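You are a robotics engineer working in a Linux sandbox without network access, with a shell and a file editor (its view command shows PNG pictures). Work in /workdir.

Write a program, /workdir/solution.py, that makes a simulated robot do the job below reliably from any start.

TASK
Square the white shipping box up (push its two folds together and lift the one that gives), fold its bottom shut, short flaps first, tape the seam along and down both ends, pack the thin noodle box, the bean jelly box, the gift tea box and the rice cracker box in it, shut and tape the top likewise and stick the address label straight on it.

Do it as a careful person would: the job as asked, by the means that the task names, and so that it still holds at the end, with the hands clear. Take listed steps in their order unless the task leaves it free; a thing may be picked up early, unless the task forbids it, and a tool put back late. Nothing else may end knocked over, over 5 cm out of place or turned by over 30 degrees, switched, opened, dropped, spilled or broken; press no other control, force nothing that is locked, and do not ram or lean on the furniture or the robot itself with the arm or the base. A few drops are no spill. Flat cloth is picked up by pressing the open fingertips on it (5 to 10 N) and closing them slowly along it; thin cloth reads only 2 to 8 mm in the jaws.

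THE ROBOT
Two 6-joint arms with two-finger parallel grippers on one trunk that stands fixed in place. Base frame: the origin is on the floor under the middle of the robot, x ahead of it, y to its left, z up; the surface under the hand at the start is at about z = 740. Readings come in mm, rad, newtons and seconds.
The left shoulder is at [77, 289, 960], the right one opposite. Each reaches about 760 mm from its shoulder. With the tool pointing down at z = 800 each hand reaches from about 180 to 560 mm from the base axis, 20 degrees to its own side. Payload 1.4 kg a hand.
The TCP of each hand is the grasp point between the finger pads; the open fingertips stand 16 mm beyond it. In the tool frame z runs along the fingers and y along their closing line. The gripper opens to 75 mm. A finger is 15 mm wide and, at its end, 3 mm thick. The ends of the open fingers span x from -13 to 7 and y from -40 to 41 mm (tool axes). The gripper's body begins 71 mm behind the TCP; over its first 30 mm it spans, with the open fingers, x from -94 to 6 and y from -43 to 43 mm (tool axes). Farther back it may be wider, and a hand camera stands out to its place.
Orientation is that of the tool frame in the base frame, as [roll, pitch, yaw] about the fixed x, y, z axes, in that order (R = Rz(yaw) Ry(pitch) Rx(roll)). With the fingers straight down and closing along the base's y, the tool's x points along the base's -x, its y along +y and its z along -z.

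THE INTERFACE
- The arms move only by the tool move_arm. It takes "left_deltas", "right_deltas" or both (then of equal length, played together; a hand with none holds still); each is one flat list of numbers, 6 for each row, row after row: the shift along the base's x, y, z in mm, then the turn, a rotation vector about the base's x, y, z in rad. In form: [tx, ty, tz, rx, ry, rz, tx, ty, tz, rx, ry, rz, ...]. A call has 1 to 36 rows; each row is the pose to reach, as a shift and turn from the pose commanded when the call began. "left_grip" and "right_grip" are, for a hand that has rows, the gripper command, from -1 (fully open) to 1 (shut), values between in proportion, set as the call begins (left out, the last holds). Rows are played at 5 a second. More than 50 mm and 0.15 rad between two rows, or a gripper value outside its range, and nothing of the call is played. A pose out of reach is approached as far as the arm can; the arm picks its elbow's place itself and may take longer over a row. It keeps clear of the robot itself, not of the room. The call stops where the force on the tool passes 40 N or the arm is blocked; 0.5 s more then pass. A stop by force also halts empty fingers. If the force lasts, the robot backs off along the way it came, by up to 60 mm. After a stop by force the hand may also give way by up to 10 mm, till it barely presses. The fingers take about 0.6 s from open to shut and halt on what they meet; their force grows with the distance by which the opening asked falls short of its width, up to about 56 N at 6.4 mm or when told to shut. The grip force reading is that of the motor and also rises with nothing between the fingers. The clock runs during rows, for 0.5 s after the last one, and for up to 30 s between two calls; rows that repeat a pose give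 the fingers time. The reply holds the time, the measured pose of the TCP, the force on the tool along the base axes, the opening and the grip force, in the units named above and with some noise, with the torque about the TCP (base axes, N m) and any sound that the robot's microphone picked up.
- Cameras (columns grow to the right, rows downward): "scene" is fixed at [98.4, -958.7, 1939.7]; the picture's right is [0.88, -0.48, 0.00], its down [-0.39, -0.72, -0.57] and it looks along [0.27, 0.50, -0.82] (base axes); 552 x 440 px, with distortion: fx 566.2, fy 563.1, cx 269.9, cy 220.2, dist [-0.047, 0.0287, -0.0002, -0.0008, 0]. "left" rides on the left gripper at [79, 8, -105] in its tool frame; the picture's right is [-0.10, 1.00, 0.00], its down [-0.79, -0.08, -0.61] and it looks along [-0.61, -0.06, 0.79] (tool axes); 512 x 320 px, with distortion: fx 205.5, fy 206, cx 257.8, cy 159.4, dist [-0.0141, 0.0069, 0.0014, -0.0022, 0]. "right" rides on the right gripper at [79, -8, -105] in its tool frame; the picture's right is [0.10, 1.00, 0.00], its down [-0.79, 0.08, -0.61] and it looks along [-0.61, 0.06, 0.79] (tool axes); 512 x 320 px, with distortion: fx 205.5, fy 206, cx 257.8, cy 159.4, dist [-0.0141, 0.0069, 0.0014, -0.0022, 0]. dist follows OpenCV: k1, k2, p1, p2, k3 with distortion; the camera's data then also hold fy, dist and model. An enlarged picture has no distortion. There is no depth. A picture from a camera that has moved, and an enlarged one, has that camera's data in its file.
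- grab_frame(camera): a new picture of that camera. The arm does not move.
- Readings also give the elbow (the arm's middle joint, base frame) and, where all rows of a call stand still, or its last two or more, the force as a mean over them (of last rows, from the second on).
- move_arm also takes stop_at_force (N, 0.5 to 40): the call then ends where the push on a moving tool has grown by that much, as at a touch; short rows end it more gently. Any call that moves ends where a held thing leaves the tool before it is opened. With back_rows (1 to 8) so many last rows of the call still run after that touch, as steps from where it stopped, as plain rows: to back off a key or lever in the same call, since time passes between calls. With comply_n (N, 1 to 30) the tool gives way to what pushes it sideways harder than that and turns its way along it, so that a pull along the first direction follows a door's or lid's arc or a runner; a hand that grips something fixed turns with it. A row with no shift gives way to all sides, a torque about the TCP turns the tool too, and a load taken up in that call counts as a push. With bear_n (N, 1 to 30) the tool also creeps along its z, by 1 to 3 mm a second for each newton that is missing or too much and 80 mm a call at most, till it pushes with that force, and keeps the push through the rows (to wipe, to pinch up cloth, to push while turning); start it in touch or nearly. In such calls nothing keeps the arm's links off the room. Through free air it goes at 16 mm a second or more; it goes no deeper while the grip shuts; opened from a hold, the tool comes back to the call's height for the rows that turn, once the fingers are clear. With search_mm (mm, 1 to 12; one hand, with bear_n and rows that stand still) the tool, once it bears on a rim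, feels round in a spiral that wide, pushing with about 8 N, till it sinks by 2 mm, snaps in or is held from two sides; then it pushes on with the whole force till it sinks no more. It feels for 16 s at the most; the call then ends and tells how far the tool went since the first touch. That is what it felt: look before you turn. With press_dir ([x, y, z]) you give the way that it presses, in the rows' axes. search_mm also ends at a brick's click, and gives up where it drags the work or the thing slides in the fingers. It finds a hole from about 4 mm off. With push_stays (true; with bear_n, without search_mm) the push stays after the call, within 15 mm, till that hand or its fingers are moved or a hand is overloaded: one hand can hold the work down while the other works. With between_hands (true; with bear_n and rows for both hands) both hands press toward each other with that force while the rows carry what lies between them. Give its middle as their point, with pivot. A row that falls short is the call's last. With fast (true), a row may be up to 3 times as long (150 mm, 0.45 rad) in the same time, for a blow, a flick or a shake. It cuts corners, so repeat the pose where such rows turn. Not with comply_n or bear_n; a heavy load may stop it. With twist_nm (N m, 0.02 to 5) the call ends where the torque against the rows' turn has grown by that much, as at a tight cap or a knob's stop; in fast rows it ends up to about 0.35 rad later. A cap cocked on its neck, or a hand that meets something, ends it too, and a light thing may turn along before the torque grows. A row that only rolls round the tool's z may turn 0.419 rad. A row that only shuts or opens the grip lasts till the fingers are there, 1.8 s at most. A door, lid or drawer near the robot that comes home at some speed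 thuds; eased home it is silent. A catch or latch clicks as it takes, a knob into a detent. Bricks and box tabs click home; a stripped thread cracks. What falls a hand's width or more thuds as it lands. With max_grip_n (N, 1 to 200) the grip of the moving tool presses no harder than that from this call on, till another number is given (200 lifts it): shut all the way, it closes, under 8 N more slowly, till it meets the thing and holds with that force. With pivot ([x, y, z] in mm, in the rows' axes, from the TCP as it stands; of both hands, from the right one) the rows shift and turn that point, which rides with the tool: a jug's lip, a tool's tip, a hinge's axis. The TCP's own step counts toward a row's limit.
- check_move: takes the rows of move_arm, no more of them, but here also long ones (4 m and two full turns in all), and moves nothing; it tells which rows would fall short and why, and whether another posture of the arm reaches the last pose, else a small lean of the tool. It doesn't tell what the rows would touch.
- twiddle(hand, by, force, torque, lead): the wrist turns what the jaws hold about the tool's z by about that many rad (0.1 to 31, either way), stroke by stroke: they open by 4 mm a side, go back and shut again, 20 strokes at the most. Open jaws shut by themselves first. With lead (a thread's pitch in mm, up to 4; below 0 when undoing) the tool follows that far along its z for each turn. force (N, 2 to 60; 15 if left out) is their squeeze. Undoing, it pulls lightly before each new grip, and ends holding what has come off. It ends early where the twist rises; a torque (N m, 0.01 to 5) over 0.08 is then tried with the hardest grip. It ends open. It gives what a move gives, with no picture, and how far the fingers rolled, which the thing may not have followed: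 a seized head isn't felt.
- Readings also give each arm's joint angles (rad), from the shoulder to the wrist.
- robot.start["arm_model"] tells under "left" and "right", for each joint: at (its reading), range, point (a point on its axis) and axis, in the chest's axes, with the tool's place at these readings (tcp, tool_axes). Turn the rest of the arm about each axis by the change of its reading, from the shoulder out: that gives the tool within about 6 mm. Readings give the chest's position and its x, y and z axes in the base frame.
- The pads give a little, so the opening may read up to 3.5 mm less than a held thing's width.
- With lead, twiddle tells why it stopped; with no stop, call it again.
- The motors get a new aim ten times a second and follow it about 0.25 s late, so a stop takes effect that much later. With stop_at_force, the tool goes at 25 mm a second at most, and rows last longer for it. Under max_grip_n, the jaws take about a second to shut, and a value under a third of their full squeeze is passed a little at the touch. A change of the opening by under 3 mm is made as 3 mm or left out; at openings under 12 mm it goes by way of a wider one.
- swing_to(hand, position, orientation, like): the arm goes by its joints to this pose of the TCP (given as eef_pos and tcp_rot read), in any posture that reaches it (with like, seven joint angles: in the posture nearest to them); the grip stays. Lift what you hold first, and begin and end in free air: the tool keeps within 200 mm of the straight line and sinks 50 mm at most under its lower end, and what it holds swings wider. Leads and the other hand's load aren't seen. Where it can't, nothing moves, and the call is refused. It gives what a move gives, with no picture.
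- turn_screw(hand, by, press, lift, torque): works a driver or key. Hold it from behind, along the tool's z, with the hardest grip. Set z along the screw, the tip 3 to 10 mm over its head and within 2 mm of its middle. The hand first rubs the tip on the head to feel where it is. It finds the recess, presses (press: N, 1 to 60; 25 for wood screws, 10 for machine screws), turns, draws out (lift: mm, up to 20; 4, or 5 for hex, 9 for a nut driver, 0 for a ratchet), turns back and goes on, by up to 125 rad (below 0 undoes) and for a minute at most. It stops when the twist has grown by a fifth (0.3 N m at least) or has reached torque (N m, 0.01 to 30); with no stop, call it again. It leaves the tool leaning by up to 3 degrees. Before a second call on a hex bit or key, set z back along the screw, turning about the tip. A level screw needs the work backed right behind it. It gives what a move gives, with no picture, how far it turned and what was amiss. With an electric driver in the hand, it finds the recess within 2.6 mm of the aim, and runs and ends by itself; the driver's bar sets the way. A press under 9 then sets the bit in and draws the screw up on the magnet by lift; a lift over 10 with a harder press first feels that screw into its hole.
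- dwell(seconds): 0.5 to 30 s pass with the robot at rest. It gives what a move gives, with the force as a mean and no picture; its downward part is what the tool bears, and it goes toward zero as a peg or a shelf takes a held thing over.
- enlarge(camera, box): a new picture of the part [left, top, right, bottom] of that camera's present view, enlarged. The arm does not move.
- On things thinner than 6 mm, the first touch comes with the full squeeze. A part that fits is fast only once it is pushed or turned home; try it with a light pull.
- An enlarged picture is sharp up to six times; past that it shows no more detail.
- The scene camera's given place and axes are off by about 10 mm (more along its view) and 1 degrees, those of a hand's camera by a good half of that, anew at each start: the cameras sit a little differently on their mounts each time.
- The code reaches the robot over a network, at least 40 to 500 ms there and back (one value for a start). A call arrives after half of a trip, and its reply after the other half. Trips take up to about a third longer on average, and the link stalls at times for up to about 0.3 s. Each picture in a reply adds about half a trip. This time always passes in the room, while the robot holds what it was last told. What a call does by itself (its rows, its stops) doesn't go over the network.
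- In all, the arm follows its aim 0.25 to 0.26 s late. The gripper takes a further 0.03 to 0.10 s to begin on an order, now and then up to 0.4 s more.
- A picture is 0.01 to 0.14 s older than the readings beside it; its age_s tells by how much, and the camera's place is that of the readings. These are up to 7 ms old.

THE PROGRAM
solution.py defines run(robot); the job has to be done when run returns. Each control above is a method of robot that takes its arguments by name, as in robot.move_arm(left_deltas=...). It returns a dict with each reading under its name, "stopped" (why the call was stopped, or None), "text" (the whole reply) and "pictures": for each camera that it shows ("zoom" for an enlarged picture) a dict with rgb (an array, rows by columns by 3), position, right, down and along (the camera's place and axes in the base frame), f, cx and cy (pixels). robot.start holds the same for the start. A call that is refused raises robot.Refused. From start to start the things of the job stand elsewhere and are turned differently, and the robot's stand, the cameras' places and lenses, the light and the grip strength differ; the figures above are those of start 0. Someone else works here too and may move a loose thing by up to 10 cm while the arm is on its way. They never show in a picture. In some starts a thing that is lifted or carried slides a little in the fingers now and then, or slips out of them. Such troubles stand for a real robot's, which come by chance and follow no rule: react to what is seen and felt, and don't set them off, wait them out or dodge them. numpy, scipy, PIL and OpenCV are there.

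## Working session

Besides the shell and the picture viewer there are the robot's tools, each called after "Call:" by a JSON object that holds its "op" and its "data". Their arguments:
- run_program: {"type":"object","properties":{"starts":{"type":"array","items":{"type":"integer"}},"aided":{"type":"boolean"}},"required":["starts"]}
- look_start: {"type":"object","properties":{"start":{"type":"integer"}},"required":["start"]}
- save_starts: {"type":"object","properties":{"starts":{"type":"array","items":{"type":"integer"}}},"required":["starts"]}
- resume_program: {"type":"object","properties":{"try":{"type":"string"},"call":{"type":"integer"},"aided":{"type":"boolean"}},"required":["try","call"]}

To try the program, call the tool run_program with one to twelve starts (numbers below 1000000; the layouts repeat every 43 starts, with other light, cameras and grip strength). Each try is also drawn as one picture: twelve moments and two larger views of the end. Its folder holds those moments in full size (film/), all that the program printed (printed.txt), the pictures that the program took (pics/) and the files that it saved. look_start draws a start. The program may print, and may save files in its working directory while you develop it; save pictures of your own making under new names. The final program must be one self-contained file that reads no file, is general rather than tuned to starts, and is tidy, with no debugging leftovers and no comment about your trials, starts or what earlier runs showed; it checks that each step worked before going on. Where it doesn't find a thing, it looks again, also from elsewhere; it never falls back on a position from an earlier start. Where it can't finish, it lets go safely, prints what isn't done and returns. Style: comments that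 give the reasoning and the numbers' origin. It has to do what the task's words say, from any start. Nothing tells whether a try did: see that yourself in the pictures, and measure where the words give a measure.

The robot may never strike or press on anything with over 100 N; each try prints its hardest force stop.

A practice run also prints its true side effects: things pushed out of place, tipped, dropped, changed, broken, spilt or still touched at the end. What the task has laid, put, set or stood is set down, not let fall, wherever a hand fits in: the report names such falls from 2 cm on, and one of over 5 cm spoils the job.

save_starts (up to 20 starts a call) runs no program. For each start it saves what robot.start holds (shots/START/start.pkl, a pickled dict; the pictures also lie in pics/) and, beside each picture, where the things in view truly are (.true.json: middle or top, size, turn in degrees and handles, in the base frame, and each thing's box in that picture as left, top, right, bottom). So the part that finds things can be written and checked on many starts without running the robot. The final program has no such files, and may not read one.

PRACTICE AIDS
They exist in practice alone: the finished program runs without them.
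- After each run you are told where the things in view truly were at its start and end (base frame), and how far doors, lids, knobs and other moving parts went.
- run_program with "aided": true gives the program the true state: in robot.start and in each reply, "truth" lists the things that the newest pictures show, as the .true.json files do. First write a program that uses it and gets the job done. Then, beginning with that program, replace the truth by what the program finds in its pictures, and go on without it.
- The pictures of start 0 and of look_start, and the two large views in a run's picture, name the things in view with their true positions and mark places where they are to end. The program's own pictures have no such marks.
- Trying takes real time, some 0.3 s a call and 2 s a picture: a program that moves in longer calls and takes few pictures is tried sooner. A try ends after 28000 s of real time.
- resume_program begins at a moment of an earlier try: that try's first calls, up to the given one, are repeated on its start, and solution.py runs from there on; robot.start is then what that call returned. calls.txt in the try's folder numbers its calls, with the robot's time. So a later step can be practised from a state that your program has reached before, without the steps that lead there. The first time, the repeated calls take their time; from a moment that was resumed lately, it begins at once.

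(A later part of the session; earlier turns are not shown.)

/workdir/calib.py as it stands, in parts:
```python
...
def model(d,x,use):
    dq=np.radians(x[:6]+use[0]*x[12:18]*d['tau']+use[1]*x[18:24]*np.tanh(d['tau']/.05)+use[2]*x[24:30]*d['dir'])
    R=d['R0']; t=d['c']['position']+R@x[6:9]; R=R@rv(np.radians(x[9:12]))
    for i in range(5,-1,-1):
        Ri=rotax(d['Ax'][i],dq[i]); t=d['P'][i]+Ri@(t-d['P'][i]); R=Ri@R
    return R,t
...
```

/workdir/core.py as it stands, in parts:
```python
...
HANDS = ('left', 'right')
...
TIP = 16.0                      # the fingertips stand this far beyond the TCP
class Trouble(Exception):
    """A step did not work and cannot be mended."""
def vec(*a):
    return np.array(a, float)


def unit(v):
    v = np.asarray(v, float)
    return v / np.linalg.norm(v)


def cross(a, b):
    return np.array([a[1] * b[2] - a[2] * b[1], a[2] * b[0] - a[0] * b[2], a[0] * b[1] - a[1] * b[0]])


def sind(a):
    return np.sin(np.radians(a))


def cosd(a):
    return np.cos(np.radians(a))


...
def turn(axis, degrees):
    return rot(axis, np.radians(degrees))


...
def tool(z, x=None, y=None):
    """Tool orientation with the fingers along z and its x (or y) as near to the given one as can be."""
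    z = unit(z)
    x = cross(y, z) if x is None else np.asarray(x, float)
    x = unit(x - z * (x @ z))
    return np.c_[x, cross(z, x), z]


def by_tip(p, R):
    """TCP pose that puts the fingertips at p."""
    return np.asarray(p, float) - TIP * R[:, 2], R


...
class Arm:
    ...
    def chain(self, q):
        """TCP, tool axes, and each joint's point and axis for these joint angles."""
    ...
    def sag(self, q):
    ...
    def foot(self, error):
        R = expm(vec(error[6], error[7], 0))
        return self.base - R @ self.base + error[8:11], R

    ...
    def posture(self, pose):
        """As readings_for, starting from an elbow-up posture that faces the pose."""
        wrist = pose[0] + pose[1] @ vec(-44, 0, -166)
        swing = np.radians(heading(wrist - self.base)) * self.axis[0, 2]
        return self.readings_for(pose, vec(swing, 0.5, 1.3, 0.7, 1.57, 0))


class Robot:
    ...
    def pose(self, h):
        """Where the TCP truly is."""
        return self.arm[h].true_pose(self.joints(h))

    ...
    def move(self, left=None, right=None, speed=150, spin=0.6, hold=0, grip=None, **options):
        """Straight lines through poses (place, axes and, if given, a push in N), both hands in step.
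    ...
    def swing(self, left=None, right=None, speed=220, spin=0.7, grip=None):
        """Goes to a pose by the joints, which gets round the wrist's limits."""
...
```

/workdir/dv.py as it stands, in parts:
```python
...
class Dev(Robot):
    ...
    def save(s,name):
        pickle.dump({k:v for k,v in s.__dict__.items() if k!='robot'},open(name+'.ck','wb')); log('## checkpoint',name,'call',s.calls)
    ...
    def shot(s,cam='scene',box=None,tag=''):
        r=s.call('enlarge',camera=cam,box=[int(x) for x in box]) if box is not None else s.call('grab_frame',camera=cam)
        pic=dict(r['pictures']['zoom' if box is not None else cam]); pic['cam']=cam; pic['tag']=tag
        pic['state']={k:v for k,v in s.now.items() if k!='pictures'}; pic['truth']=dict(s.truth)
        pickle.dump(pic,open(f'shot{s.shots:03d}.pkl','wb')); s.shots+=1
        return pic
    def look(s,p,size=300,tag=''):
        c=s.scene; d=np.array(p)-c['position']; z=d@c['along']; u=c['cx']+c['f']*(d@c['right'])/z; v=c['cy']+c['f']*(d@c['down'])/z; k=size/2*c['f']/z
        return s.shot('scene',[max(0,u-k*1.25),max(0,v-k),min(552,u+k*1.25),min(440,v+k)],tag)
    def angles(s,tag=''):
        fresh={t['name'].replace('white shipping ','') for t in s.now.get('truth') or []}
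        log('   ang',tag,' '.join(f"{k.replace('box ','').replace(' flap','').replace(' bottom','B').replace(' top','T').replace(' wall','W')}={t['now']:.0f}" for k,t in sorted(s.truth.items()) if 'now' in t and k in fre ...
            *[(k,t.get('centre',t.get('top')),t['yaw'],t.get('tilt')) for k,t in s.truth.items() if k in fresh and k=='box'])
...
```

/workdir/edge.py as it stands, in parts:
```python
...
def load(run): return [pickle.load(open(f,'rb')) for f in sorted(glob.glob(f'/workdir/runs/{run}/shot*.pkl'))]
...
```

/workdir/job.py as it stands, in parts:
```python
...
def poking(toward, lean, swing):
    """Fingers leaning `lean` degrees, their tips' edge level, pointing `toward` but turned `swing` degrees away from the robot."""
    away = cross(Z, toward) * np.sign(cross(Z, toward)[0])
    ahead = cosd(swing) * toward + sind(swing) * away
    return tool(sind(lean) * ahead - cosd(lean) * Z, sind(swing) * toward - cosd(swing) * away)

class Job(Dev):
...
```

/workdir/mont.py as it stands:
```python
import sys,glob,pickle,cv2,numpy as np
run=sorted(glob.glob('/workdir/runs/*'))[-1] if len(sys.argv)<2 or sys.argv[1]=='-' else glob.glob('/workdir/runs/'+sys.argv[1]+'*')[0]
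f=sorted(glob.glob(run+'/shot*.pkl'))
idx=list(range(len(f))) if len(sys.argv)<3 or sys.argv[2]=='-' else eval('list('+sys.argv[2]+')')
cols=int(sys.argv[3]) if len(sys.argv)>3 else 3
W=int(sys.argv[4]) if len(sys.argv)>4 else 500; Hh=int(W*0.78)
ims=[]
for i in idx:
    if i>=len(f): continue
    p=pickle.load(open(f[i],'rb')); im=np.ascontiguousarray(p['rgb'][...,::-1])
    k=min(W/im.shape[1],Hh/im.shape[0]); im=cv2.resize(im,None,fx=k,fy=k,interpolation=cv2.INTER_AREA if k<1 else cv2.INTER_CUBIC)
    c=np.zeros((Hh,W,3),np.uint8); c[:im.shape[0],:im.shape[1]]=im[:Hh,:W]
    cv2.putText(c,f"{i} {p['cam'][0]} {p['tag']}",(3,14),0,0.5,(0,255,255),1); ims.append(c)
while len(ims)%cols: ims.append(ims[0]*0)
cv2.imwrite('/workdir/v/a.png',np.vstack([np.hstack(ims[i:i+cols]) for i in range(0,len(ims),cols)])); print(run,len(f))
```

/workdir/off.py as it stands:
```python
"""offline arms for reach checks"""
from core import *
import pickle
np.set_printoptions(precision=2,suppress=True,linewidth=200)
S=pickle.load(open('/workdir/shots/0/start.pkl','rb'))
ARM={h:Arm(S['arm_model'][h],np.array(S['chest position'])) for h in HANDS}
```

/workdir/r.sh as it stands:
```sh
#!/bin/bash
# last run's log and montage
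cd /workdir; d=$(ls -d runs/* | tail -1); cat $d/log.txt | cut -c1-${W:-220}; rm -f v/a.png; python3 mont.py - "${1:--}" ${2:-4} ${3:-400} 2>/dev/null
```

View /workdir/v/a.png

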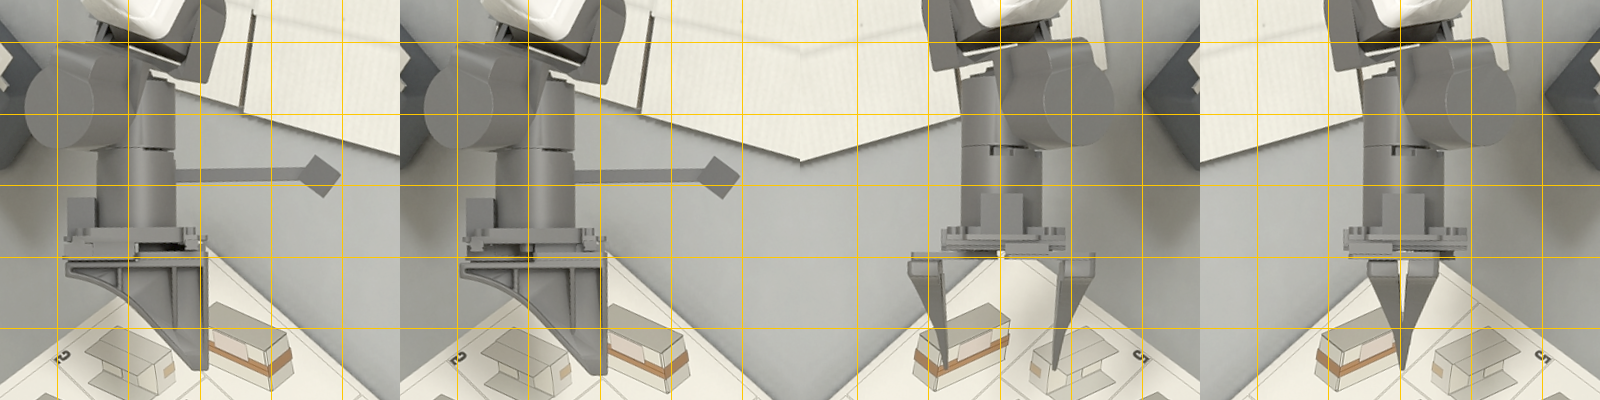

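```bash
cd /workdir
cat > solution.py <<'E'
import sys; sys.path.insert(0,'/workdir')
from job import *
c=vec(373.5,-274.5,740); u=turn(Z,-94)[:,0]; v=cross(Z,u)
def arc(h,out,half,hinge,R,phi,push=0,off=0,side=0*Z,r=68):
    d=-sind(phi)*out+cosd(phi)*Z; o=cosd(phi)*out+sind(phi)*Z
    return (*by_tip(c+half*out+hinge*Z+side+r*d+(off+np.interp(phi,[0,70,90],[10,8,5]))*o,R),-push*o)
RB=tool(-sind(52)*u-cosd(52)*Z,Z)
RL=tool(-Z+np.tan(np.radians(48))*u+np.tan(np.radians(10))*v,-u-0.3*v)
sl=lambda *a,**k: arc('left',-u,120,184,RL,*a,side=-25*v,r=55,**k)
sr=lambda *a,**k: arc('right',u,120,184,RB,*a,side=38*v,**k)
bar=lambda at,up,push: (*by_tip(c+at*u+38*v+(186+up)*Z,RB),-push*Z)
RN=poking(u,44,20); RF=poking(-u,25,50)
nl=lambda *a,**k: arc('left',-v,87,187.5,RN,*a,side=-75*u,**k)
fr=lambda *a,**k: arc('right',v,87,187.5,RF,*a,side=30*u,**k)
RH=tool(sind(40)*(cosd(20)*u+sind(20)*v)-cosd(40)*Z,-Z)
hold=lambda up,push=0: (*by_tip(c-80*u+(189+up)*Z,RH),-push*Z)
def run(robot):
    global c,u,v
    b=Job(robot,'/workdir/runs/037_start0/short.ck')
    def rep(tag,look=True):
        b.shot(); b.angles(tag); b.rep('')
        if look: b.look(c+184*Z,450,tag)
    b.swing(left=sl(15,0,35)[:2],right=sr(15,0,30)[:2])
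    W=[(15,0),(27,2),(40,2.5),(60,3)]
    b.move(left=[sl(*w) for w in W],right=[sr(*w) for w in W],speed=50)
    b.move(left=[sl(78,4),sl(95,5)],right=[bar(45,28,3),bar(30,24,3)],speed=50); rep('fold')
    b.move(right=bar(-55,22,3),speed=60); b.arm['right'].works_at=vec(-50,0,-18)
    b.move(right=bar(-55,-10,6),speed=50); rep('bar')
    b.move(left=[sl(70,0,5),sl(50,0,70)],right=bar(-55,-10,8.5),speed=80); rep('left off')
    b.move(left=[nl(0,0,30,r=125),nl(0,0,30)]); b.move(left=[nl(*w) for w in ((0,0),(15,1.5),(30,2.5),(50,3.5),(70,5))],speed=50); rep('near')
    b.move(right=[bar(-55,10,0),bar(0,100,0)],speed=100); b.arm['right'].works_at=TIP*Z
    b.move(left=nl(90,9),speed=50); rep('near 90')
    b.swing(right=fr(0,0,25,r=120)[:2]); b.move(right=fr(0,0,25)); b.move(right=[fr(*w) for w in ((0,0),(15,1.5),(30,2.5),(50,3.5),(70,5),(90,8))],speed=50); rep('far'); b.save('both')
E
cat > t2.py <<'E'
from off import *
from solution import *
for h,e in pickle.load(open('cal0.pkl','rb')).items(): ARM[h].error=e
def chk(h,*P): print(h,[float(round(ARM[h].posture(p[:2])[1],2)) for p in P], ARM[h].posture(P[-1][:2])[0])
chk('left',sl(15,0,35),sl(50),sl(95),sl(50,0,70)); chk('left',nl(0,0,30,r=125),nl(0,0,30),nl(50),nl(90)); chk('left',hold(70),hold(0))
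chk('right',sr(15,0,30),sr(50),bar(0,100,0),bar(-55,-10,0)); chk('right',fr(0,0,25,r=120),fr(50),fr(90))
E
python3 t2.py
```

```text
left [0.96, 0.98, 1.11, 0.81] [ 0.9  0.5  1.1  0.7  1.1 -0.3]
left [0.68, 0.68, 0.8, 0.82] [0.9 0.6 1.4 0.4 1.3 1.2]
left [0.2, 0.85] [ 1.   0.8  0.9  0.7  1.4 -0.3]
right [-0.3, -0.14, -0.09, 0.51] [-0.3  0.5  1.8  1.   0.7  1.3]
right [0.15, 0.54, 0.72] [-0.3  0.1  2.   0.8  1.3  0.7]
```

```bash
cd /workdir && cat > t4.py <<'E'
from off import *
from solution import *
for h,e in pickle.load(open('cal0.pkl','rb')).items(): ARM[h].error=e
for lean,out in ((52,0),(52,10),(52,20),(40,10),(40,20),(30,15),(30,25)):
    R=turn(u,out)@tool(-sind(lean)*u-cosd(lean)*Z,Z)
    print(lean,out,[ (float(round(r,2)),q.round(1).tolist()) for q,r in (ARM['right'].posture(by_tip(c+a*u+38*v+(186+z)*Z,R)) for a,z in ((150,65),(60,40),(-55,20)))])
E
python3 t4.py
```

```text
52 0 [(-0.32, [-0.7, 0.9, 0.8, 1.8, 0.9, 0.7]), (-0.07, [-0.6, 0.7, 1.4, 1.6, 0.8, 0.9]), (0.4, [-0.3, 0.5, 1.8, 1.1, 0.7, 1.3])]
52 10 [(-0.28, [-0.8, 0.8, 1.0, 1.8, 0.9, 0.6]), (0.07, [-0.6, 0.6, 1.5, 1.5, 0.8, 0.8]), (0.59, [-0.3, 0.4, 1.9, 0.9, 0.7, 1.3])]
52 20 [(-0.23, [-0.8, 0.8, 1.1, 1.8, 0.8, 0.5]), (0.21, [-0.6, 0.5, 1.6, 1.3, 0.7, 0.7]), (0.61, [-0.3, 0.3, 2.0, 0.7, 0.6, 1.3])]
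40 10 [(-0.15, [-0.7, 0.7, 1.1, 1.7, 1.0, 0.8]), (0.21, [-0.5, 0.4, 1.6, 1.3, 0.9, 1.0]), (0.63, [-0.2, 0.3, 1.9, 0.9, 0.9, 1.4])]
40 20 [(0.01, [-0.8, 0.6, 1.3, 1.5, 0.9, 0.7]), (0.39, [-0.6, 0.3, 1.7, 1.1, 0.8, 0.9]), (0.66, [-0.2, 0.2, 2.1, 0.7, 0.9, 1.4])]
30 15 [(0.08, [-0.7, 0.5, 1.3, 1.5, 1.0, 0.8]), (0.39, [-0.5, 0.3, 1.7, 1.1, 1.0, 1.1]), (0.56, [-0.1, 0.1, 2.0, 0.8, 1.1, 1.5])]
30 25 [(0.26, [-0.7, 0.4, 1.5, 1.3, 0.9, 0.8]), (0.6, [-0.5, 0.2, 1.9, 0.9, 1.0, 1.1]), (0.56, [-0.2, 0.0, 2.1, 0.6, 1.0, 1.5])]
```

```bash
cd /workdir && python3 - <<'E'
s=open('solution.py').read()
s=s.replace("RB=tool(-sind(52)*u-cosd(52)*Z,Z)","RBf=lambda lean,out: turn(u,out)@tool(-sind(lean)*u-cosd(lean)*Z,Z)\nRB=RBf(52,5)")
s=s.replace("arc('right',u,120,184,RB,*a,","arc('right',u,120,184,RBf(30,22),*a,")
s=s.replace("bar=lambda at,up,push: (*by_tip(c+at*u+38*v+(186+up)*Z,RB),-push*Z)","bar=lambda at,up,push,R=RB: (*by_tip(c+at*u+38*v+(186+up)*Z,R),-push*Z)")
s=s.replace("right=[bar(45,28,3),bar(30,24,3)]","right=[bar(50,24,3,RBf(35,17)),bar(35,20,3,RBf(40,12))]").replace("bar(0,100,0)]","bar(-40,100,0,RBf(35,20))]")
open('solution.py','w').write(s)
E
```

```text
(no output)
```

Call:
{"op": "resume_program", "data": {"try": "037_start0", "call": 72, "aided": true}}

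```text
start 0: the program ran to its end; ended at 158 s after 25 calls; force stops 0; side effects: gift carton back bottom is still touched; picture: runs/041_start0/film.png
truly, at the start (base frame, mm): white shipping box middle [407.0, -203.0, 742.0], turned -99.0 degrees; thin noodle box middle [559.0, 148.0, 754.0], turned -15.0 degrees; white shipping box inside top [363.0, -196.0, 828.0], turned -99.0 degrees; bean jelly box middle [393.0, -26.0, 755.0], turned -8.0 degrees; gift tea box middle [407.0, 55.0, 760.0], turned -1.0 degrees; rice cracker box middle [396.0, 154.0, 760.0], turned -90.0 degrees; address label middle [597.0, -10.0, 815.0], turned -67.0 degrees; white shipping box left bottom flap middle [324.0, -154.0, 749.0], turned to 0.0 degrees (shut 90.0, open 0.0); white shipping box front bottom flap middle [315.0, -188.0, 742.0], turned to 0.0 degrees (shut 90.0, open 0.0); white shipping box left wall middle [413.0, -168.0, 749.0], turned to 2.0 degrees (shut 90.0, open 0.0); white shipping box back bottom flap middle [287.0, -355.0, 752.0], turned to 0.0 degrees (shut 90.0, open 0.0); white shipping box back wall middle [380.0, -371.0, 752.0], turned to 178.0 degrees (shut 90.0, open 0.0); white shipping box left top flap middle [502.0, -183.0, 749.0], turned to 0.0 degrees (shut 90.0, open 0.0); white shipping box front top flap middle [500.0, -218.0, 742.0], turned to 0.0 degrees (shut 90.0, open 0.0); white shipping box right bottom flap middle [285.0, -391.0, 745.0], turned to -0.0 degrees (shut 90.0, open 0.0); white shipping box right wall middle [374.0, -405.0, 745.0], turned to 2.0 degrees (shut 90.0, open 0.0)
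truly, at the end (base frame, mm): white shipping box middle [222.0, -339.0, 876.0], turned -75.0 degrees; thin noodle box middle [559.0, 148.0, 754.0], turned -15.0 degrees; white shipping box inside top [306.0, -317.0, 921.0], turned -75.0 degrees; gift tea box middle [407.0, 55.0, 760.0], turned -1.0 degrees; rice cracker box middle [396.0, 154.0, 760.0], turned -90.0 degrees; address label middle [597.0, -10.0, 815.0], turned -67.0 degrees; white shipping box back bottom flap middle [389.0, -299.0, 970.0], turned to 2.6 degrees (shut 90.0, open 0.0); white shipping box left wall middle [276.0, -201.0, 876.0], turned to 88.6 degrees (shut 90.0, open 0.0); white shipping box left bottom flap middle [278.0, -211.0, 965.0], turned to 14.1 degrees (shut 90.0, open 0.0); white shipping box left top flap middle [276.0, -202.0, 786.0], turned to 1.2 degrees (shut 90.0, open 0.0); white shipping box back wall middle [391.0, -299.0, 876.0], turned to 91.4 degrees (shut 90.0, open 0.0); white shipping box right bottom flap middle [327.0, -397.0, 937.0], turned to 71.2 degrees (shut 90.0, open 0.0); white shipping box back top flap middle [394.0, -298.0, 783.0], turned to -4.6 degrees (shut 90.0, open 0.0); white shipping box right wall middle [337.0, -436.0, 876.0], turned to 88.6 degrees (shut 90.0, open 0.0); white shipping box front bottom flap middle [221.0, -339.0, 970.0], turned to -1.4 degrees (shut 90.0, open 0.0); white shipping box front top flap middle [226.0, -338.0, 782.0], turned to 5.0 degrees (shut 90.0, open 0.0)
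truly, parts that move: white shipping box left bottom flap turns from 90 (shut) to 0 (open) degrees: 0 at the start, 0 to 22.5 on the way, 14.1 at the end; white shipping box front bottom flap turns from 90 (shut) to 0 (open) degrees: 0 at the start, -1.5 to 0 on the way, -1.4 at the end; white shipping box left wall turns from 90 (shut) to 0 (open) degrees: 2 at the start, 2 to 92.4 on the way, 88.6 at the end; white shipping box back bottom flap turns from 90 (shut) to 0 (open) degrees: 0 at the start, -2.7 to 2.6 on the way, 2.6 at the end; white shipping box back wall turns from 90 (shut) to 0 (open) degrees: 178 at the start, 87.6 to 178 on the way, 91.4 at the end; white shipping box left top flap turns from 90 (shut) to 0 (open) degrees: 0 at the start, 0 to 1.3 on the way, 1.2 at the end; white shipping box front top flap turns from 90 (shut) to 0 (open) degrees: 0 at the start, -0.2 to 5 on the way, 5 at the end; white shipping box right bottom flap turns from 90 (shut) to 0 (open) degrees: -0 at the start, -0 to 118.6 on the way, 71.2 at the end
```

```bash
cd /workdir && ./r.sh "[1,3,5,7,9,11]" 3 450
```

```text
   ang fold backB=-1 backT=1 backW=88 frontB=-2 frontT=0 leftB=14 leftT=1 leftW=92 rightB=79 rightT=-0 rightW=92 ('box', [298.0, -332.0, 876.0], -80.0, 90)
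 t=127.5 l tip=[ 351.2 -189.4  916.5] e=[-1.7 18.  -6.9] er=[3.3 2.4 1.2] F=[-4.8  8.3  5.1] g=0.0
 t=127.5 r tip=[ 412.8 -319.6  940.5] e=[ 3.6 -7.1 -5.3] er=[-1.8 -1.  -0.3] F=[-2.6 -0.2  1.4] g=0.0
   ang bar backB=-3 backT=2 backW=88 frontB=-1 frontT=-0 leftB=14 leftT=1 leftW=92 rightB=114 rightW=92 ('box', [302.0, -335.0, 877.0], -79.0, 90)
 t=132.2 l tip=[ 348.4 -190.4  902.4] e=[ -4.2  16.8 -20.8] er=[4.4 2.9 1. ] F=[ 1.6 -0.8  2.3] g=0.0
 t=132.2 r tip=[ 413.3 -226.3  908.9] e=[-1.8 -3.8 -6.8] er=[-1.7  0.4  0.3] F=[-0.4  0.4  4. ] g=0.0
   ang left off backB=-2 backT=2 backW=88 frontB=-1 frontT=-0 leftB=14 leftT=1 leftW=92 rightB=119 ('box', [302.0, -337.0, 876.0], -78.0, 90)
 t=135.7 l tip=[ 356.2 -146.  1013.8] e=[-1.2 -1.4 -5.6] er=[0.3 0.2 0.2] F=[-0.4 -1.8 -0.3] g=0.0
 t=135.7 r tip=[ 409.6 -226.8  898.1] e=[ -5.2  -4.  -17.3] er=[-2.8  1.4  0.6] F=[ 0.  -0.1  3.1] g=0.0
   ang near backB=-2 backT=2 backW=88 frontB=-1 frontT=-0 leftB=14 leftT=1 leftW=92 rightB=119 ('box', [302.0, -337.0, 876.0], -78.0, 90)
 t=144.0 l tip=[ 356.7 -181.1  923.8] e=[  3.8  15.5 -33.4] er=[5.7 1.3 1.9] F=[-6.4  7.2 -0.8] g=0.0
 t=144.0 r tip=[ 409.7 -226.8  898.1] e=[ -5.1  -4.  -17.3] er=[-2.8  1.4  0.5] F=[-0.6  0.8  2. ] g=0.0
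   ang near 90 backB=-2 backT=2 backW=91 frontB=-1 frontT=0 leftB=14 leftT=1 leftW=89 rightB=71 rightW=89 ('box', [303.0, -340.0, 876.0], -78.0, 90)
 t=149.1 l tip=[ 344.5 -165.1  868.5] e=[-14.3  30.8 -62. ] er=[10.9  5.   0.7] F=[ 1.4 -1.4  0.3] g=0.0
 t=149.1 r tip=[ 415.8 -238.3 1024.2] e=[ 1.8 -1.2 -1.9] er=[ 0.5  0.2 -0.1] F=[-1.   0.4 -0.6] g=0.0
   ang far backB=3 backT=-5 backW=91 frontB=-1 frontT=5 leftB=14 leftT=1 leftW=89 rightB=71 rightW=89 ('box', [222.0, -339.0, 876.0], -75.0, 90)
 t=157.7 l tip=[ 343.2 -165.2  867.3] e=[-15.5  30.6 -63.1] er=[11.1  5.2  0.7] F=[-0.5  0.1  0.6] g=0.0
 t=157.7 r tip=[ 427. -305.  977.] e=[33.9  0.4 43. ] er=[  1.5 -11.6  -0.5] F=[ 1.  -0.1 20.7] g=0.0
## checkpoint both call 97
/workdir/runs/041_start0 12
```

View /workdir/v/a.png

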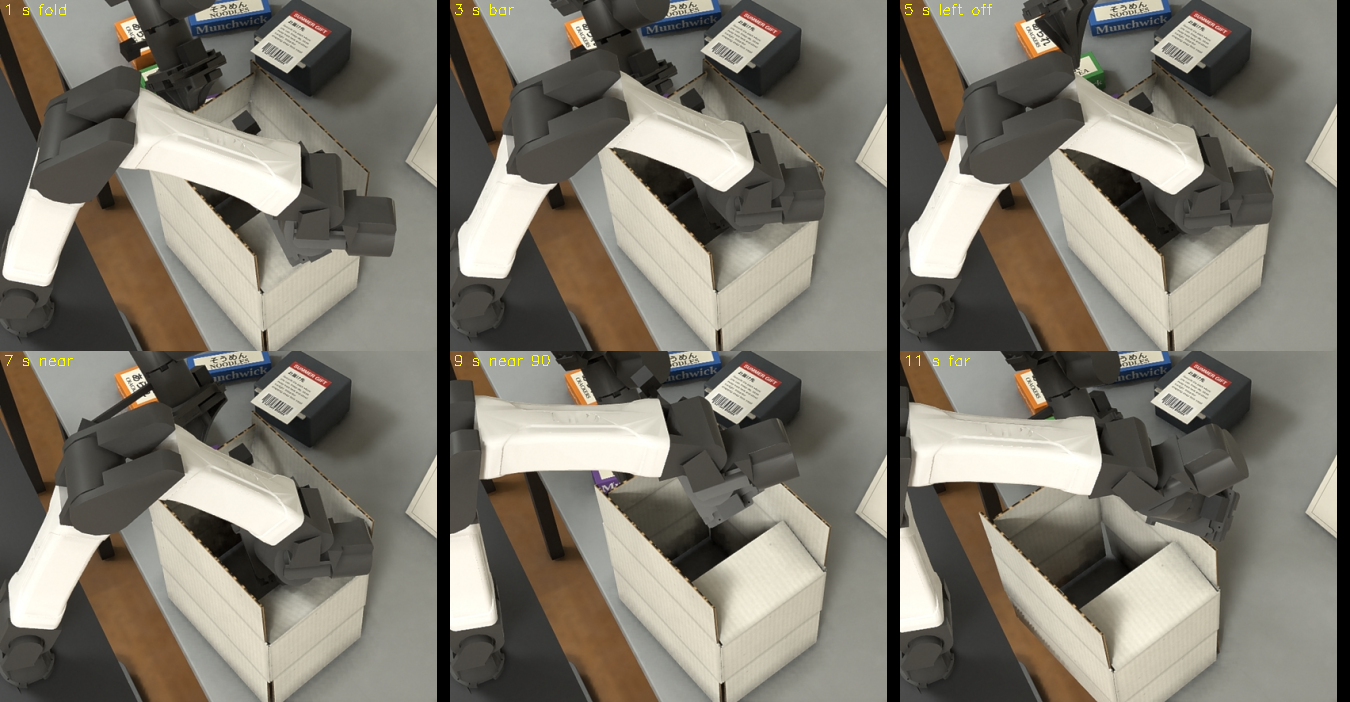

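```bash
cd /workdir
python3 - <<'E'
s=open('solution.py').read()
a=s.index("    b.swing(left=sl(15"); e=s.index("    b.move(right=bar(-55,22,3)")
s=s[:a]+'''    back=lambda off: by_tip(c-(124+off)*u+30*v+150*Z,RL)
    b.swing(left=back(45),right=sr(15,0,30)[:2]); b.move(left=back(-2),speed=50)
    W=[(15,0),(27,1.5),(40,2),(60,2.5)]
    b.move(right=[sr(*w) for w in W]+[bar(50,18,3,RBf(35,17)),bar(48,-4,3.5,RBf(40,12))],speed=50); rep('right')
    b.move(left=[back(25),sl(0,0,28)]); b.move(left=[sl(*w) for w in W+[(78,3),(95,3.5)]],speed=50); rep('fold')
    b.move(right=[bar(35,20,2.5,RBf(44,10))],speed=50)
'''+s[e:]
s=s.replace("RL=tool(-Z+np.tan(np.radians(48))*u+np.tan(np.radians(10))*v,-u-0.3*v)","RL=tool(-Z+np.tan(np.radians(55))*u+np.tan(np.radians(10))*v,-Z)").replace("side=-25*v,r=55","side=-25*v,r=66")
s=s.replace("bar(-55,-10,6)","bar(-55,-8,4)").replace("bar(-55,-10,8.5)","bar(-55,-8,7)")
s=s.replace("b.shot(); b.angles(tag); b.rep('')","b.shot(); b.angles(tag); b.rep('')\n        t=b.truth['box']\n        if abs(t['yaw']+94)>12: raise Trouble('turned')")
open('solution.py','w').write(s)
E
python3 t2.py
```

```text
left [0.97, 1.06, 1.08, 1.0] [ 0.9  0.4  1.3  0.5  1.  -0.4]
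left [0.68, 0.68, 0.8, 0.82] [0.9 0.6 1.4 0.4 1.3 1.2]
left [0.2, 0.85] [ 1.   0.8  0.9  0.7  1.4 -0.3]
right [0.19, 0.47, -0.01, 0.6] [-0.3  0.5  1.9  0.9  0.7  1.3]
right [0.15, 0.54, 0.72] [-0.3  0.1  2.   0.8  1.3  0.7]
```

Call:
{"op": "resume_program", "data": {"try": "037_start0", "call": 72, "aided": true}}

```text
start 0: the program ran to its end; ended at 167 s after 30 calls; force stops 0; side effects: gift carton front bottom is still touched; picture: runs/042_start0/film.png
truly, at the start (base frame, mm): white shipping box middle [407.0, -203.0, 742.0], turned -99.0 degrees; thin noodle box middle [559.0, 148.0, 754.0], turned -15.0 degrees; white shipping box inside top [363.0, -196.0, 828.0], turned -99.0 degrees; bean jelly box middle [393.0, -26.0, 755.0], turned -8.0 degrees; gift tea box middle [407.0, 55.0, 760.0], turned -1.0 degrees; rice cracker box middle [396.0, 154.0, 760.0], turned -90.0 degrees; address label middle [597.0, -10.0, 815.0], turned -67.0 degrees; white shipping box left bottom flap middle [324.0, -154.0, 749.0], turned to 0.0 degrees (shut 90.0, open 0.0); white shipping box front bottom flap middle [315.0, -188.0, 742.0], turned to 0.0 degrees (shut 90.0, open 0.0); white shipping box left wall middle [413.0, -168.0, 749.0], turned to 2.0 degrees (shut 90.0, open 0.0); white shipping box back bottom flap middle [287.0, -355.0, 752.0], turned to 0.0 degrees (shut 90.0, open 0.0); white shipping box back wall middle [380.0, -371.0, 752.0], turned to 178.0 degrees (shut 90.0, open 0.0); white shipping box left top flap middle [502.0, -183.0, 749.0], turned to 0.0 degrees (shut 90.0, open 0.0); white shipping box front top flap middle [500.0, -218.0, 742.0], turned to 0.0 degrees (shut 90.0, open 0.0); white shipping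 box right bottom flap middle [285.0, -391.0, 745.0], turned to -0.0 degrees (shut 90.0, open 0.0); white shipping box right wall middle [374.0, -405.0, 745.0], turned to 2.0 degrees (shut 90.0, open 0.0)
truly, at the end (base frame, mm): white shipping box middle [377.0, -224.0, 875.0], turned -95.0 degrees; thin noodle box middle [559.0, 148.0, 754.0], turned -15.0 degrees; bean jelly box middle [393.0, -26.0, 755.0], turned -8.0 degrees; gift tea box middle [407.0, 55.0, 760.0], turned -1.0 degrees; rice cracker box middle [396.0, 154.0, 760.0], turned -90.0 degrees; address label middle [597.0, -10.0, 815.0], turned -67.0 degrees; white shipping box front bottom flap middle [382.0, -225.0, 969.0], turned to 4.9 degrees (shut 90.0, open 0.0); white shipping box right bottom flap middle [457.0, -310.0, 933.0], turned to 74.1 degrees (shut 90.0, open 0.0); white shipping box right wall middle [454.0, -352.0, 874.0], turned to 90.9 degrees (shut 90.0, open 0.0); white shipping box left bottom flap middle [473.0, -142.0, 948.0], turned to 51.0 degrees (shut 90.0, open 0.0); white shipping box back bottom flap middle [552.0, -236.0, 968.0], turned to -1.4 degrees (shut 90.0, open 0.0); white shipping box back wall middle [551.0, -236.0, 874.0], turned to 89.1 degrees (shut 90.0, open 0.0); white shipping box left wall middle [474.0, -109.0, 874.0], turned to 90.9 degrees (shut 90.0, open 0.0); white shipping box right top flap middle [453.0, -351.0, 784.0], turned to 1.2 degrees (shut 90.0, open 0.0); white shipping box front top flap middle [368.0, -224.0, 782.0], turned to -11.2 degrees (shut 90.0, open 0.0); white shipping box back top flap middle [539.0, -235.0, 782.0], turned to 15.3 degrees (shut 90.0, open 0.0)
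truly, parts that move: white shipping box left bottom flap turns from 90 (shut) to 0 (open) degrees: 0 at the start, 0 to 92.2 on the way, 51 at the end; white shipping box front bottom flap turns from 90 (shut) to 0 (open) degrees: 0 at the start, -1.4 to 5 on the way, 4.9 at the end; white shipping box left wall turns from 90 (shut) to 0 (open) degrees: 2 at the start, 2 to 91 on the way, 90.9 at the end; white shipping box back bottom flap turns from 90 (shut) to 0 (open) degrees: 0 at the start, -1.5 to 0 on the way, -1.4 at the end; white shipping box back wall turns from 90 (shut) to 0 (open) degrees: 178 at the start, 89 to 178 on the way, 89.1 at the end; white shipping box left top flap turns from 90 (shut) to 0 (open) degrees: 0 at the start, 0 to 1.3 on the way, 0.9 at the end; white shipping box front top flap turns from 90 (shut) to 0 (open) degrees: 0 at the start, -11.2 to 1.6 on the way, -11.2 at the end; white shipping box right bottom flap turns from 90 (shut) to 0 (open) degrees: -0 at the start, -0 to 96.4 on the way, 74.1 at the end
```

```bash
cd /workdir && ./r.sh "[3,5,7,9,11,13]" 3 450
```

```text
   ang right backB=-2 backT=1 backW=92 frontB=-1 frontT=1 leftB=14 leftT=1 leftW=88 rightB=96 rightT=-0 rightW=88 ('box', [291.0, -266.0, 876.0], -94.0, 90)
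 t=128.4 l tip=[ 413.8 -151.   890.1] e=[1.8 3.8 0.3] er=[ 0.5 -0.3  0.5] F=[-1.2  1.6 -0.3] g=0.0
 t=128.4 r tip=[ 408.9 -329.4  921.8] e=[ 0.7 -4.2 -0.2] er=[-0.7 -0.4 -0.7] F=[-2.9  2.   3.1] g=0.0
   ang fold backB=-2 backT=1 backW=91 frontB=-1 leftB=92 leftT=1 leftW=89 rightB=96 rightT=-0 rightW=89 ('box', [291.0, -270.0, 876.0], -93.0, 90)
 t=135.3 l tip=[ 353.6 -219.1  925.9] e=[1.3 0.  2.7] er=[-0.3 -0.   0.2] F=[-3.9  5.8  2.5] g=0.0
 t=135.3 r tip=[ 408.9 -328.7  921.8] e=[ 0.8 -3.5 -0.2] er=[-0.7 -0.4 -0.5] F=[-1.3 -0.5  3. ] g=0.0
   ang bar backB=-2 backW=93 frontB=-1 frontT=0 leftB=76 leftT=1 leftW=87 rightB=76 rightW=87 ('box', [298.0, -205.0, 876.0], -90.0, 90)
 t=141.1 l tip=[ 351.6 -214.7  920.3] e=[-0.7  4.2 -2.7] er=[1.  0.7 0.4] F=[-1.1  1.4  2.7] g=0.0
 t=141.1 r tip=[ 420.6 -230.1  948.1] e=[ 4.7 -7.8 30. ] er=[ 0.2 -1.4 -2. ] F=[-0.9 -7.5 20.9] g=0.0
   ang left off backB=-2 backT=3 backW=93 frontB=-1 frontT=-0 leftB=51 leftT=1 leftW=87 rightB=76 rightT=-0 rightW=87 ('box', [299.0, -205.0, 876.0], -90.0, 90)
 t=144.4 l tip=[ 356.  -154.4 1021.2] e=[-0.8 -1.4 -5.3] er=[0.2 0.3 0.2] F=[-0.2  0.8 -1.9] g=0.0
 t=144.4 r tip=[ 421.8 -230.8  947.9] e=[ 5.9 -8.5 29.7] er=[ 0.3 -1.8 -2.2] F=[-1.7 -5.1 22.1] g=0.0
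   ang near backB=-1 backT=18 backW=89 frontB=5 frontT=-11 leftB=51 leftT=1 leftW=91 rightB=75 rightT=0 rightW=91 ('box', [336.0, -202.0, 875.0], -95.0, 91)
 t=153.1 l tip=[ 328.1 -191.2  995.1] e=[-23.7   7.2  36.7] er=[-1.7  2.7 -3.1] F=[-12.   14.9  10.6] g=0.0
 t=153.1 r tip=[ 439.5 -232.7  946.2] e=[ 22.5 -10.3  27.9] er=[-0.3 -8.8 -1.7] F=[ 2.  -3.8 16.9] g=0.0
   ang near 90 backB=-1 backW=89 frontB=5 frontT=-10 leftB=51 leftT=1 leftW=91 rightB=74 rightT=1 rightW=91 ('box', [376.0, -224.0, 875.0], -95.0, 91)
 t=158.0 l tip=[ 364.6 -215.   991.9] e=[  4.3 -15.1  57.6] er=[-7.6 -5.3 -1.7] F=[-1.8  4.7 17.6] g=0.0
 t=158.0 r tip=[ 415.1 -238.5 1023.3] e=[ 1.  -1.4 -2.7] er=[ 0.3  0.1 -0. ] F=[-1.  -0.6 -0.6] g=0.0
   ang far backB=-1 backT=15 backW=89 frontB=5 frontT=-11 leftB=51 leftW=91 rightB=74 rightT=1 rightW=91 ('box', [377.0, -224.0, 875.0], -95.0, 90)
 t=166.7 l tip=[ 366.2 -215.5  991.6] e=[  5.8 -15.6  57.3] er=[-8.  -5.5 -1.7] F=[-2.7  3.9 16.2] g=0.0
 t=166.7 r tip=[ 420.3 -305.6  968.7] e=[27.8  0.  35.2] er=[ 0.3 -9.1 -0.1] F=[ 2.4 -1.5 20.2] g=0.0
## checkpoint both call 102
/workdir/runs/042_start0 14
```

View /workdir/v/a.png

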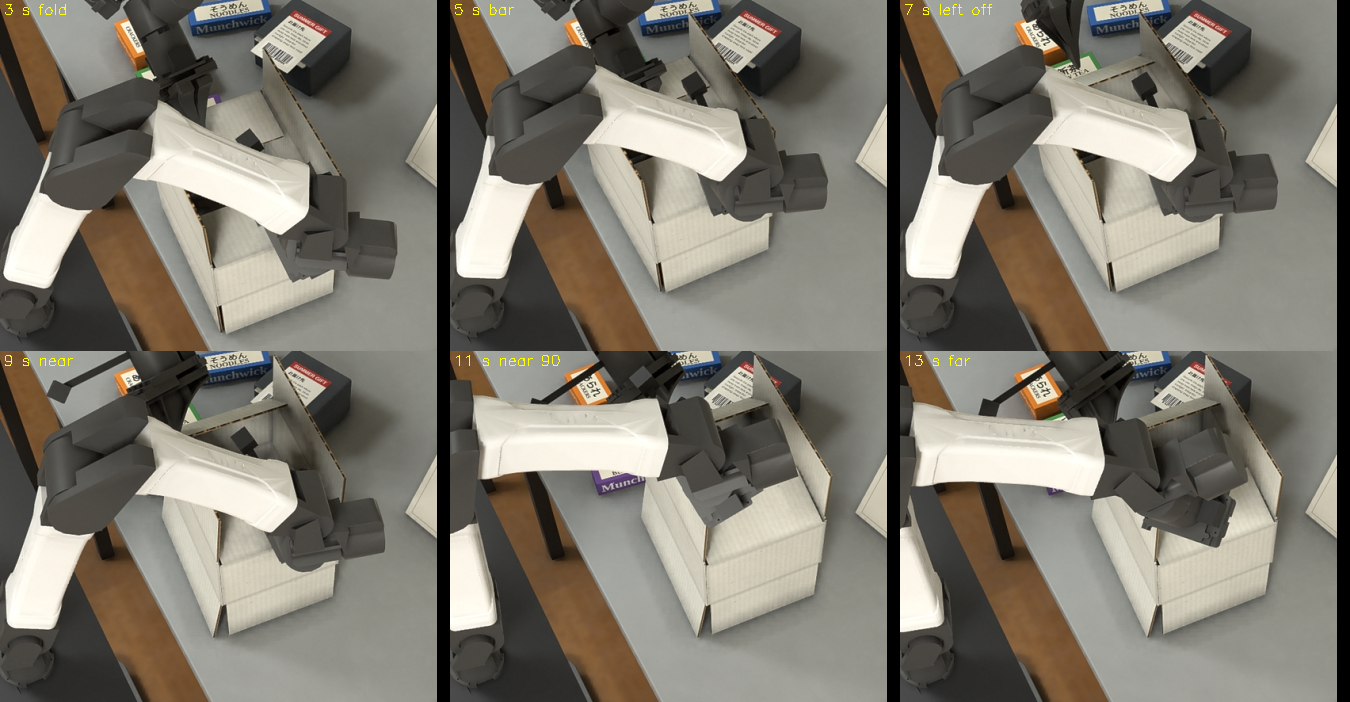

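```bash
cd /workdir
cat > col.py <<'E'
"""offline collision model: named spheres of an arm, distance to panels"""
from off import *
def seg(a,b,r,name,step=10):
    a,b=np.array(a,float),np.array(b,float); n=max(1,int(np.linalg.norm(b-a)/step))
    return [(a+(b-a)*i/n,r,name) for i in range(n+1)]
def hand(gap=0):
    S=[]
    for s in (-1,1):
        for z,x0,t in ((14,-5,2),(5,-13,5),(-8,-22,10),(-22,-33,15),(-36,-50,20),(-50,-93,25),(-62,-93,25)):
            for y in {gap/2+1,gap/2+t-1}: S+=seg((x0,s*y,z),(4,s*y,z),2,'tip' if z>0 else 'finger')
    for y in (-34,-17,0,17,34): S+=seg((-89,y,-76),(-1,y,-76),9,'plate')
    S+=seg((-44,0,-105),(-44,0,-172),29,'roll')+seg((-84,0,-95),(-84,0,-100),14,'plate')
    S+=seg((-10,0,-120),(75,0,-120),5,'stalk')+[(vec(84,0,-120),17,'camera')]
    return S
def spheres(h,pose,gap=0):
    A=ARM[h]; q,room=A.posture(pose[:2]); p,R,pts,ax=A.chain(q+A.error[:6]+A.sag(q)); t,F=A.foot(A.error)
    S=[(p+R@c,r,n) for c,r,n in hand(gap)]
    w=p+R@vec(-44,0,-166); a=ax[4]*np.sign(ax[4]@(pts[4]-w))
    e1=unit(cross(a,ax[3])); e2=cross(a,e1)
    for d in (35,55,70):
        for k in range(8): S.append((w+d*a+21*(np.cos(k*np.pi/4)*e1+np.sin(k*np.pi/4)*e2),10,'j5'))
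    S+=seg(w+45*a,pts[3],33,'link4')+seg(pts[3]-20*ax[3],pts[3]+20*ax[3],34,'j4')+seg(pts[3],pts[2],36,'fore',25)+seg(pts[2],pts[1],40,'upper',30)
    return np.array([F@c+t for c,_,_ in S]),np.array([r for _,r,_ in S]),[n for _,_,n in S],room,q
def panel(P,o,a,b,la,lb):
    d=P-o; s=np.clip(d@a,-la,la); t=np.clip(d@b,0,lb); return np.linalg.norm(d-s[:,None]*a-t[:,None]*b,axis=1)-1.75
def carton(c,u,hinge,left=0,right=0,near=0,far=0):
    v=cross(Z,u); out={}
    for n,o,half,along,la,phi,z in (('L',-u,120,v,82,left,0),('R',u,120,v,82,right,0),('N',-v,87,u,117,near,3.5),('F',v,87,u,117,far,3.5)):
        out[n+'flap']=(c+half*o+(hinge+z)*Z,along,-sind(phi)*o+cosd(phi)*Z,la,86); out[n+'wall']=(c+half*o+(hinge+z)*Z,along,-Z,la+3,hinge+z)
    return out
def check(tag,panels,left=None,right=None,gap=(0,0),near=22,skip=('tip',)):
    got={h:spheres(h,p,g) for h,p,g in zip(HANDS,(left,right),gap) if p is not None}; s=tag
    for h,(P,r,names,room,q) in got.items():
        s+=f' | {h[0]} room {room:.2f}'+(f' {q.round(1).tolist()}' if room<0.1 else '')
        r=np.where([n in skip for n in names],-99,r)
        for k,pl in panels.items():
            d=panel(P,*pl)-r; i=d.argmin()
            if d[i]<near: s+=f' {names[i]}-{k} {d[i]:.0f}'
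        d=P[:,2]-r-740; i=d.argmin()
        if d[i]<near: s+=f' {names[i]}-table {d[i]:.0f}'
    if len(got)==2:
        (P,r,n,*_),(Q,t,m,*_)=got.values(); D=np.linalg.norm(P[:,None]-Q[None],axis=2)-r[:,None]-t[None]; i,j=np.unravel_index(D.argmin(),D.shape)
        s+=f' | {n[i]}/{m[j]} {D[i,j]:.0f}'
    print(s)
E
cat > t4.py <<'E'
from col import *
from solution import *
for h,e in pickle.load(open('cal0.pkl','rb')).items(): ARM[h].error=e
def B(at,vv,up,lean,out,swing): 
    R=turn(Z,-swing)@turn(u,out)@tool(-sind(lean)*u-cosd(lean)*Z,Z); return by_tip(c+at*u+vv*v+(186+up)*Z,R)
check('old',carton(c,u,184,95,95),sl(95),B(-55,38,-5,52,5,0))
for vv,out,sw in ((45,0,15),(50,0,20),(60,0,25),(65,0,30),(45,15,10),(50,25,5),(60,25,10),(60,35,5)):
    for n in (0,35): check(f'{vv} {out} {sw} n{n}',carton(c,u,184,95,95,n),nl(n) if n else sl(95),B(-55,vv,-5,52,out,sw))
for n in (35,50,65,80,90): check(f'up n{n}',carton(c,u,184,95,95,n),nl(n),B(-55,55,-5,25,0,10))
E
python3 t4.py
```

```text
old | l room 1.08 finger-Lflap 10 plate-Nflap 9 | r room 0.59 finger-Lflap 8 plate-Rflap -13 plate-Rwall 16 link4-Fflap -21 plate-Fwall 3 | tip/finger 48
45 0 15 n0 | l room 1.08 finger-Lflap 10 plate-Nflap 9 | r room 0.36 finger-Lflap 5 plate-Rflap -13 plate-Rwall 21 j5-Fflap 2 | finger/finger 48
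45 0 15 n35 | l room 0.78 finger-Nflap 1 | r room 0.36 finger-Lflap 5 plate-Rflap -13 plate-Rwall 21 roll-Nflap 7 j5-Fflap 2 | tip/plate 85
50 0 20 n0 | l room 1.08 finger-Lflap 10 plate-Nflap 9 | r room 0.21 finger-Lflap 3 plate-Rflap -13 j5-Fflap 11 | finger/finger 47
50 0 20 n35 | l room 0.78 finger-Nflap 1 | r room 0.21 finger-Lflap 3 plate-Rflap -13 roll-Nflap -3 j5-Fflap 11 | tip/plate 81
60 0 25 n0 | l room 1.08 finger-Lflap 10 plate-Nflap 9 | r room 0.05 [-0.2, 0.2, 2.3, 0.3, 0.7, 2.0] finger-Lflap 2 plate-Rflap -12 j5-Fflap 15 | finger/finger 51
60 0 25 n35 | l room 0.78 finger-Nflap 1 | r room 0.05 [-0.2, 0.2, 2.3, 0.3, 0.7, 2.0] finger-Lflap 2 plate-Rflap -12 roll-Nflap -7 j5-Fflap 15 | tip/plate 79
65 0 30 n0 | l room 1.08 finger-Lflap 10 plate-Nflap 9 | r room -0.10 [-0.2, 0.1, 2.3, 0.2, 0.8, 2.2] finger-Lflap -0 plate-Rflap -12 plate-Fflap 18 finger-Fwall 21 | finger/plate 49
65 0 30 n35 | l room 0.78 finger-Nflap 1 | r room -0.10 [-0.2, 0.1, 2.3, 0.2, 0.8, 2.2] finger-Lflap -0 plate-Rflap -12 roll-Nflap -15 plate-Fflap 18 finger-Fwall 21 | tip/plate 75
45 15 10 n0 | l room 1.08 finger-Lflap 10 plate-Nflap 9 | r room 0.50 finger-Lflap 6 plate-Rflap -13 plate-Rwall 19 j5-Fflap 7 plate-Fwall 18 | finger/camera 39
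45 15 10 n35 | l room 0.78 finger-Nflap 1 | r room 0.50 finger-Lflap 6 plate-Rflap -13 plate-Rwall 19 roll-Nflap 1 j5-Fflap 7 plate-Fwall 18 | tip/plate 86
50 25 5 n0 | l room 1.08 finger-Lflap 10 plate-Nflap 9 | r room 0.62 finger-Lflap 4 plate-Rflap -14 plate-Rwall 17 j5-Fflap -0 plate-Fwall 1 | finger/camera 35
50 25 5 n35 | l room 0.78 finger-Nflap 1 | r room 0.62 finger-Lflap 4 plate-Rflap -14 plate-Rwall 17 roll-Nflap 8 j5-Fflap -0 plate-Fwall 1 | finger/camera 80
60 25 10 n0 | l room 1.08 finger-Lflap 10 plate-Nflap 9 | r room 0.49 finger-Lflap 4 plate-Rflap -14 plate-Rwall 19 plate-Fflap 3 plate-Fwall 2 | finger/camera 30
60 25 10 n35 | l room 0.78 finger-Nflap 1 | r room 0.49 finger-Lflap 4 plate-Rflap -14 plate-Rwall 19 roll-Nflap 3 plate-Fflap 3 plate-Fwall 2 | finger/camera 77
60 35 5 n0 | l room 1.08 finger-Lflap 10 plate-Nflap 9 | r room 0.60 finger-Lflap 2 plate-Rflap -14 plate-Rwall 17 plate-Fflap -8 plate-Fwall -7 | finger/camera 29
60 35 5 n35 | l room 0.78 finger-Nflap 1 | r room 0.60 finger-Lflap 2 plate-Rflap -14 plate-Rwall 17 roll-Nflap 7 plate-Fflap -8 plate-Fwall -7 | finger/camera 69
up n35 | l room 0.78 finger-Nflap 1 | r room 0.31 finger-Lflap 15 finger-Rflap 19 plate-Fflap -5 | plate/camera 56
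up n50 | l room 0.80 finger-Nflap 5 | r room 0.31 finger-Lflap 15 finger-Rflap 19 plate-Nflap 15 plate-Fflap -5 | plate/camera 50
up n65 | l room 0.81 finger-Nflap 9 | r room 0.31 finger-Lflap 15 finger-Rflap 19 plate-Nflap -1 plate-Fflap -5 | plate/camera 50
up n80 | l room 0.82 finger-Nflap 11 | r room 0.31 finger-Lflap 15 finger-Rflap 19 finger-Nflap 10 plate-Fflap -5 | plate/camera 55
up n90 | l room 0.82 finger-Lflap 17 finger-Lwall 21 finger-Nflap 12 | r room 0.31 finger-Lflap 15 finger-Rflap 19 finger-Nflap 15 plate-Fflap -5 | finger/finger 58
```

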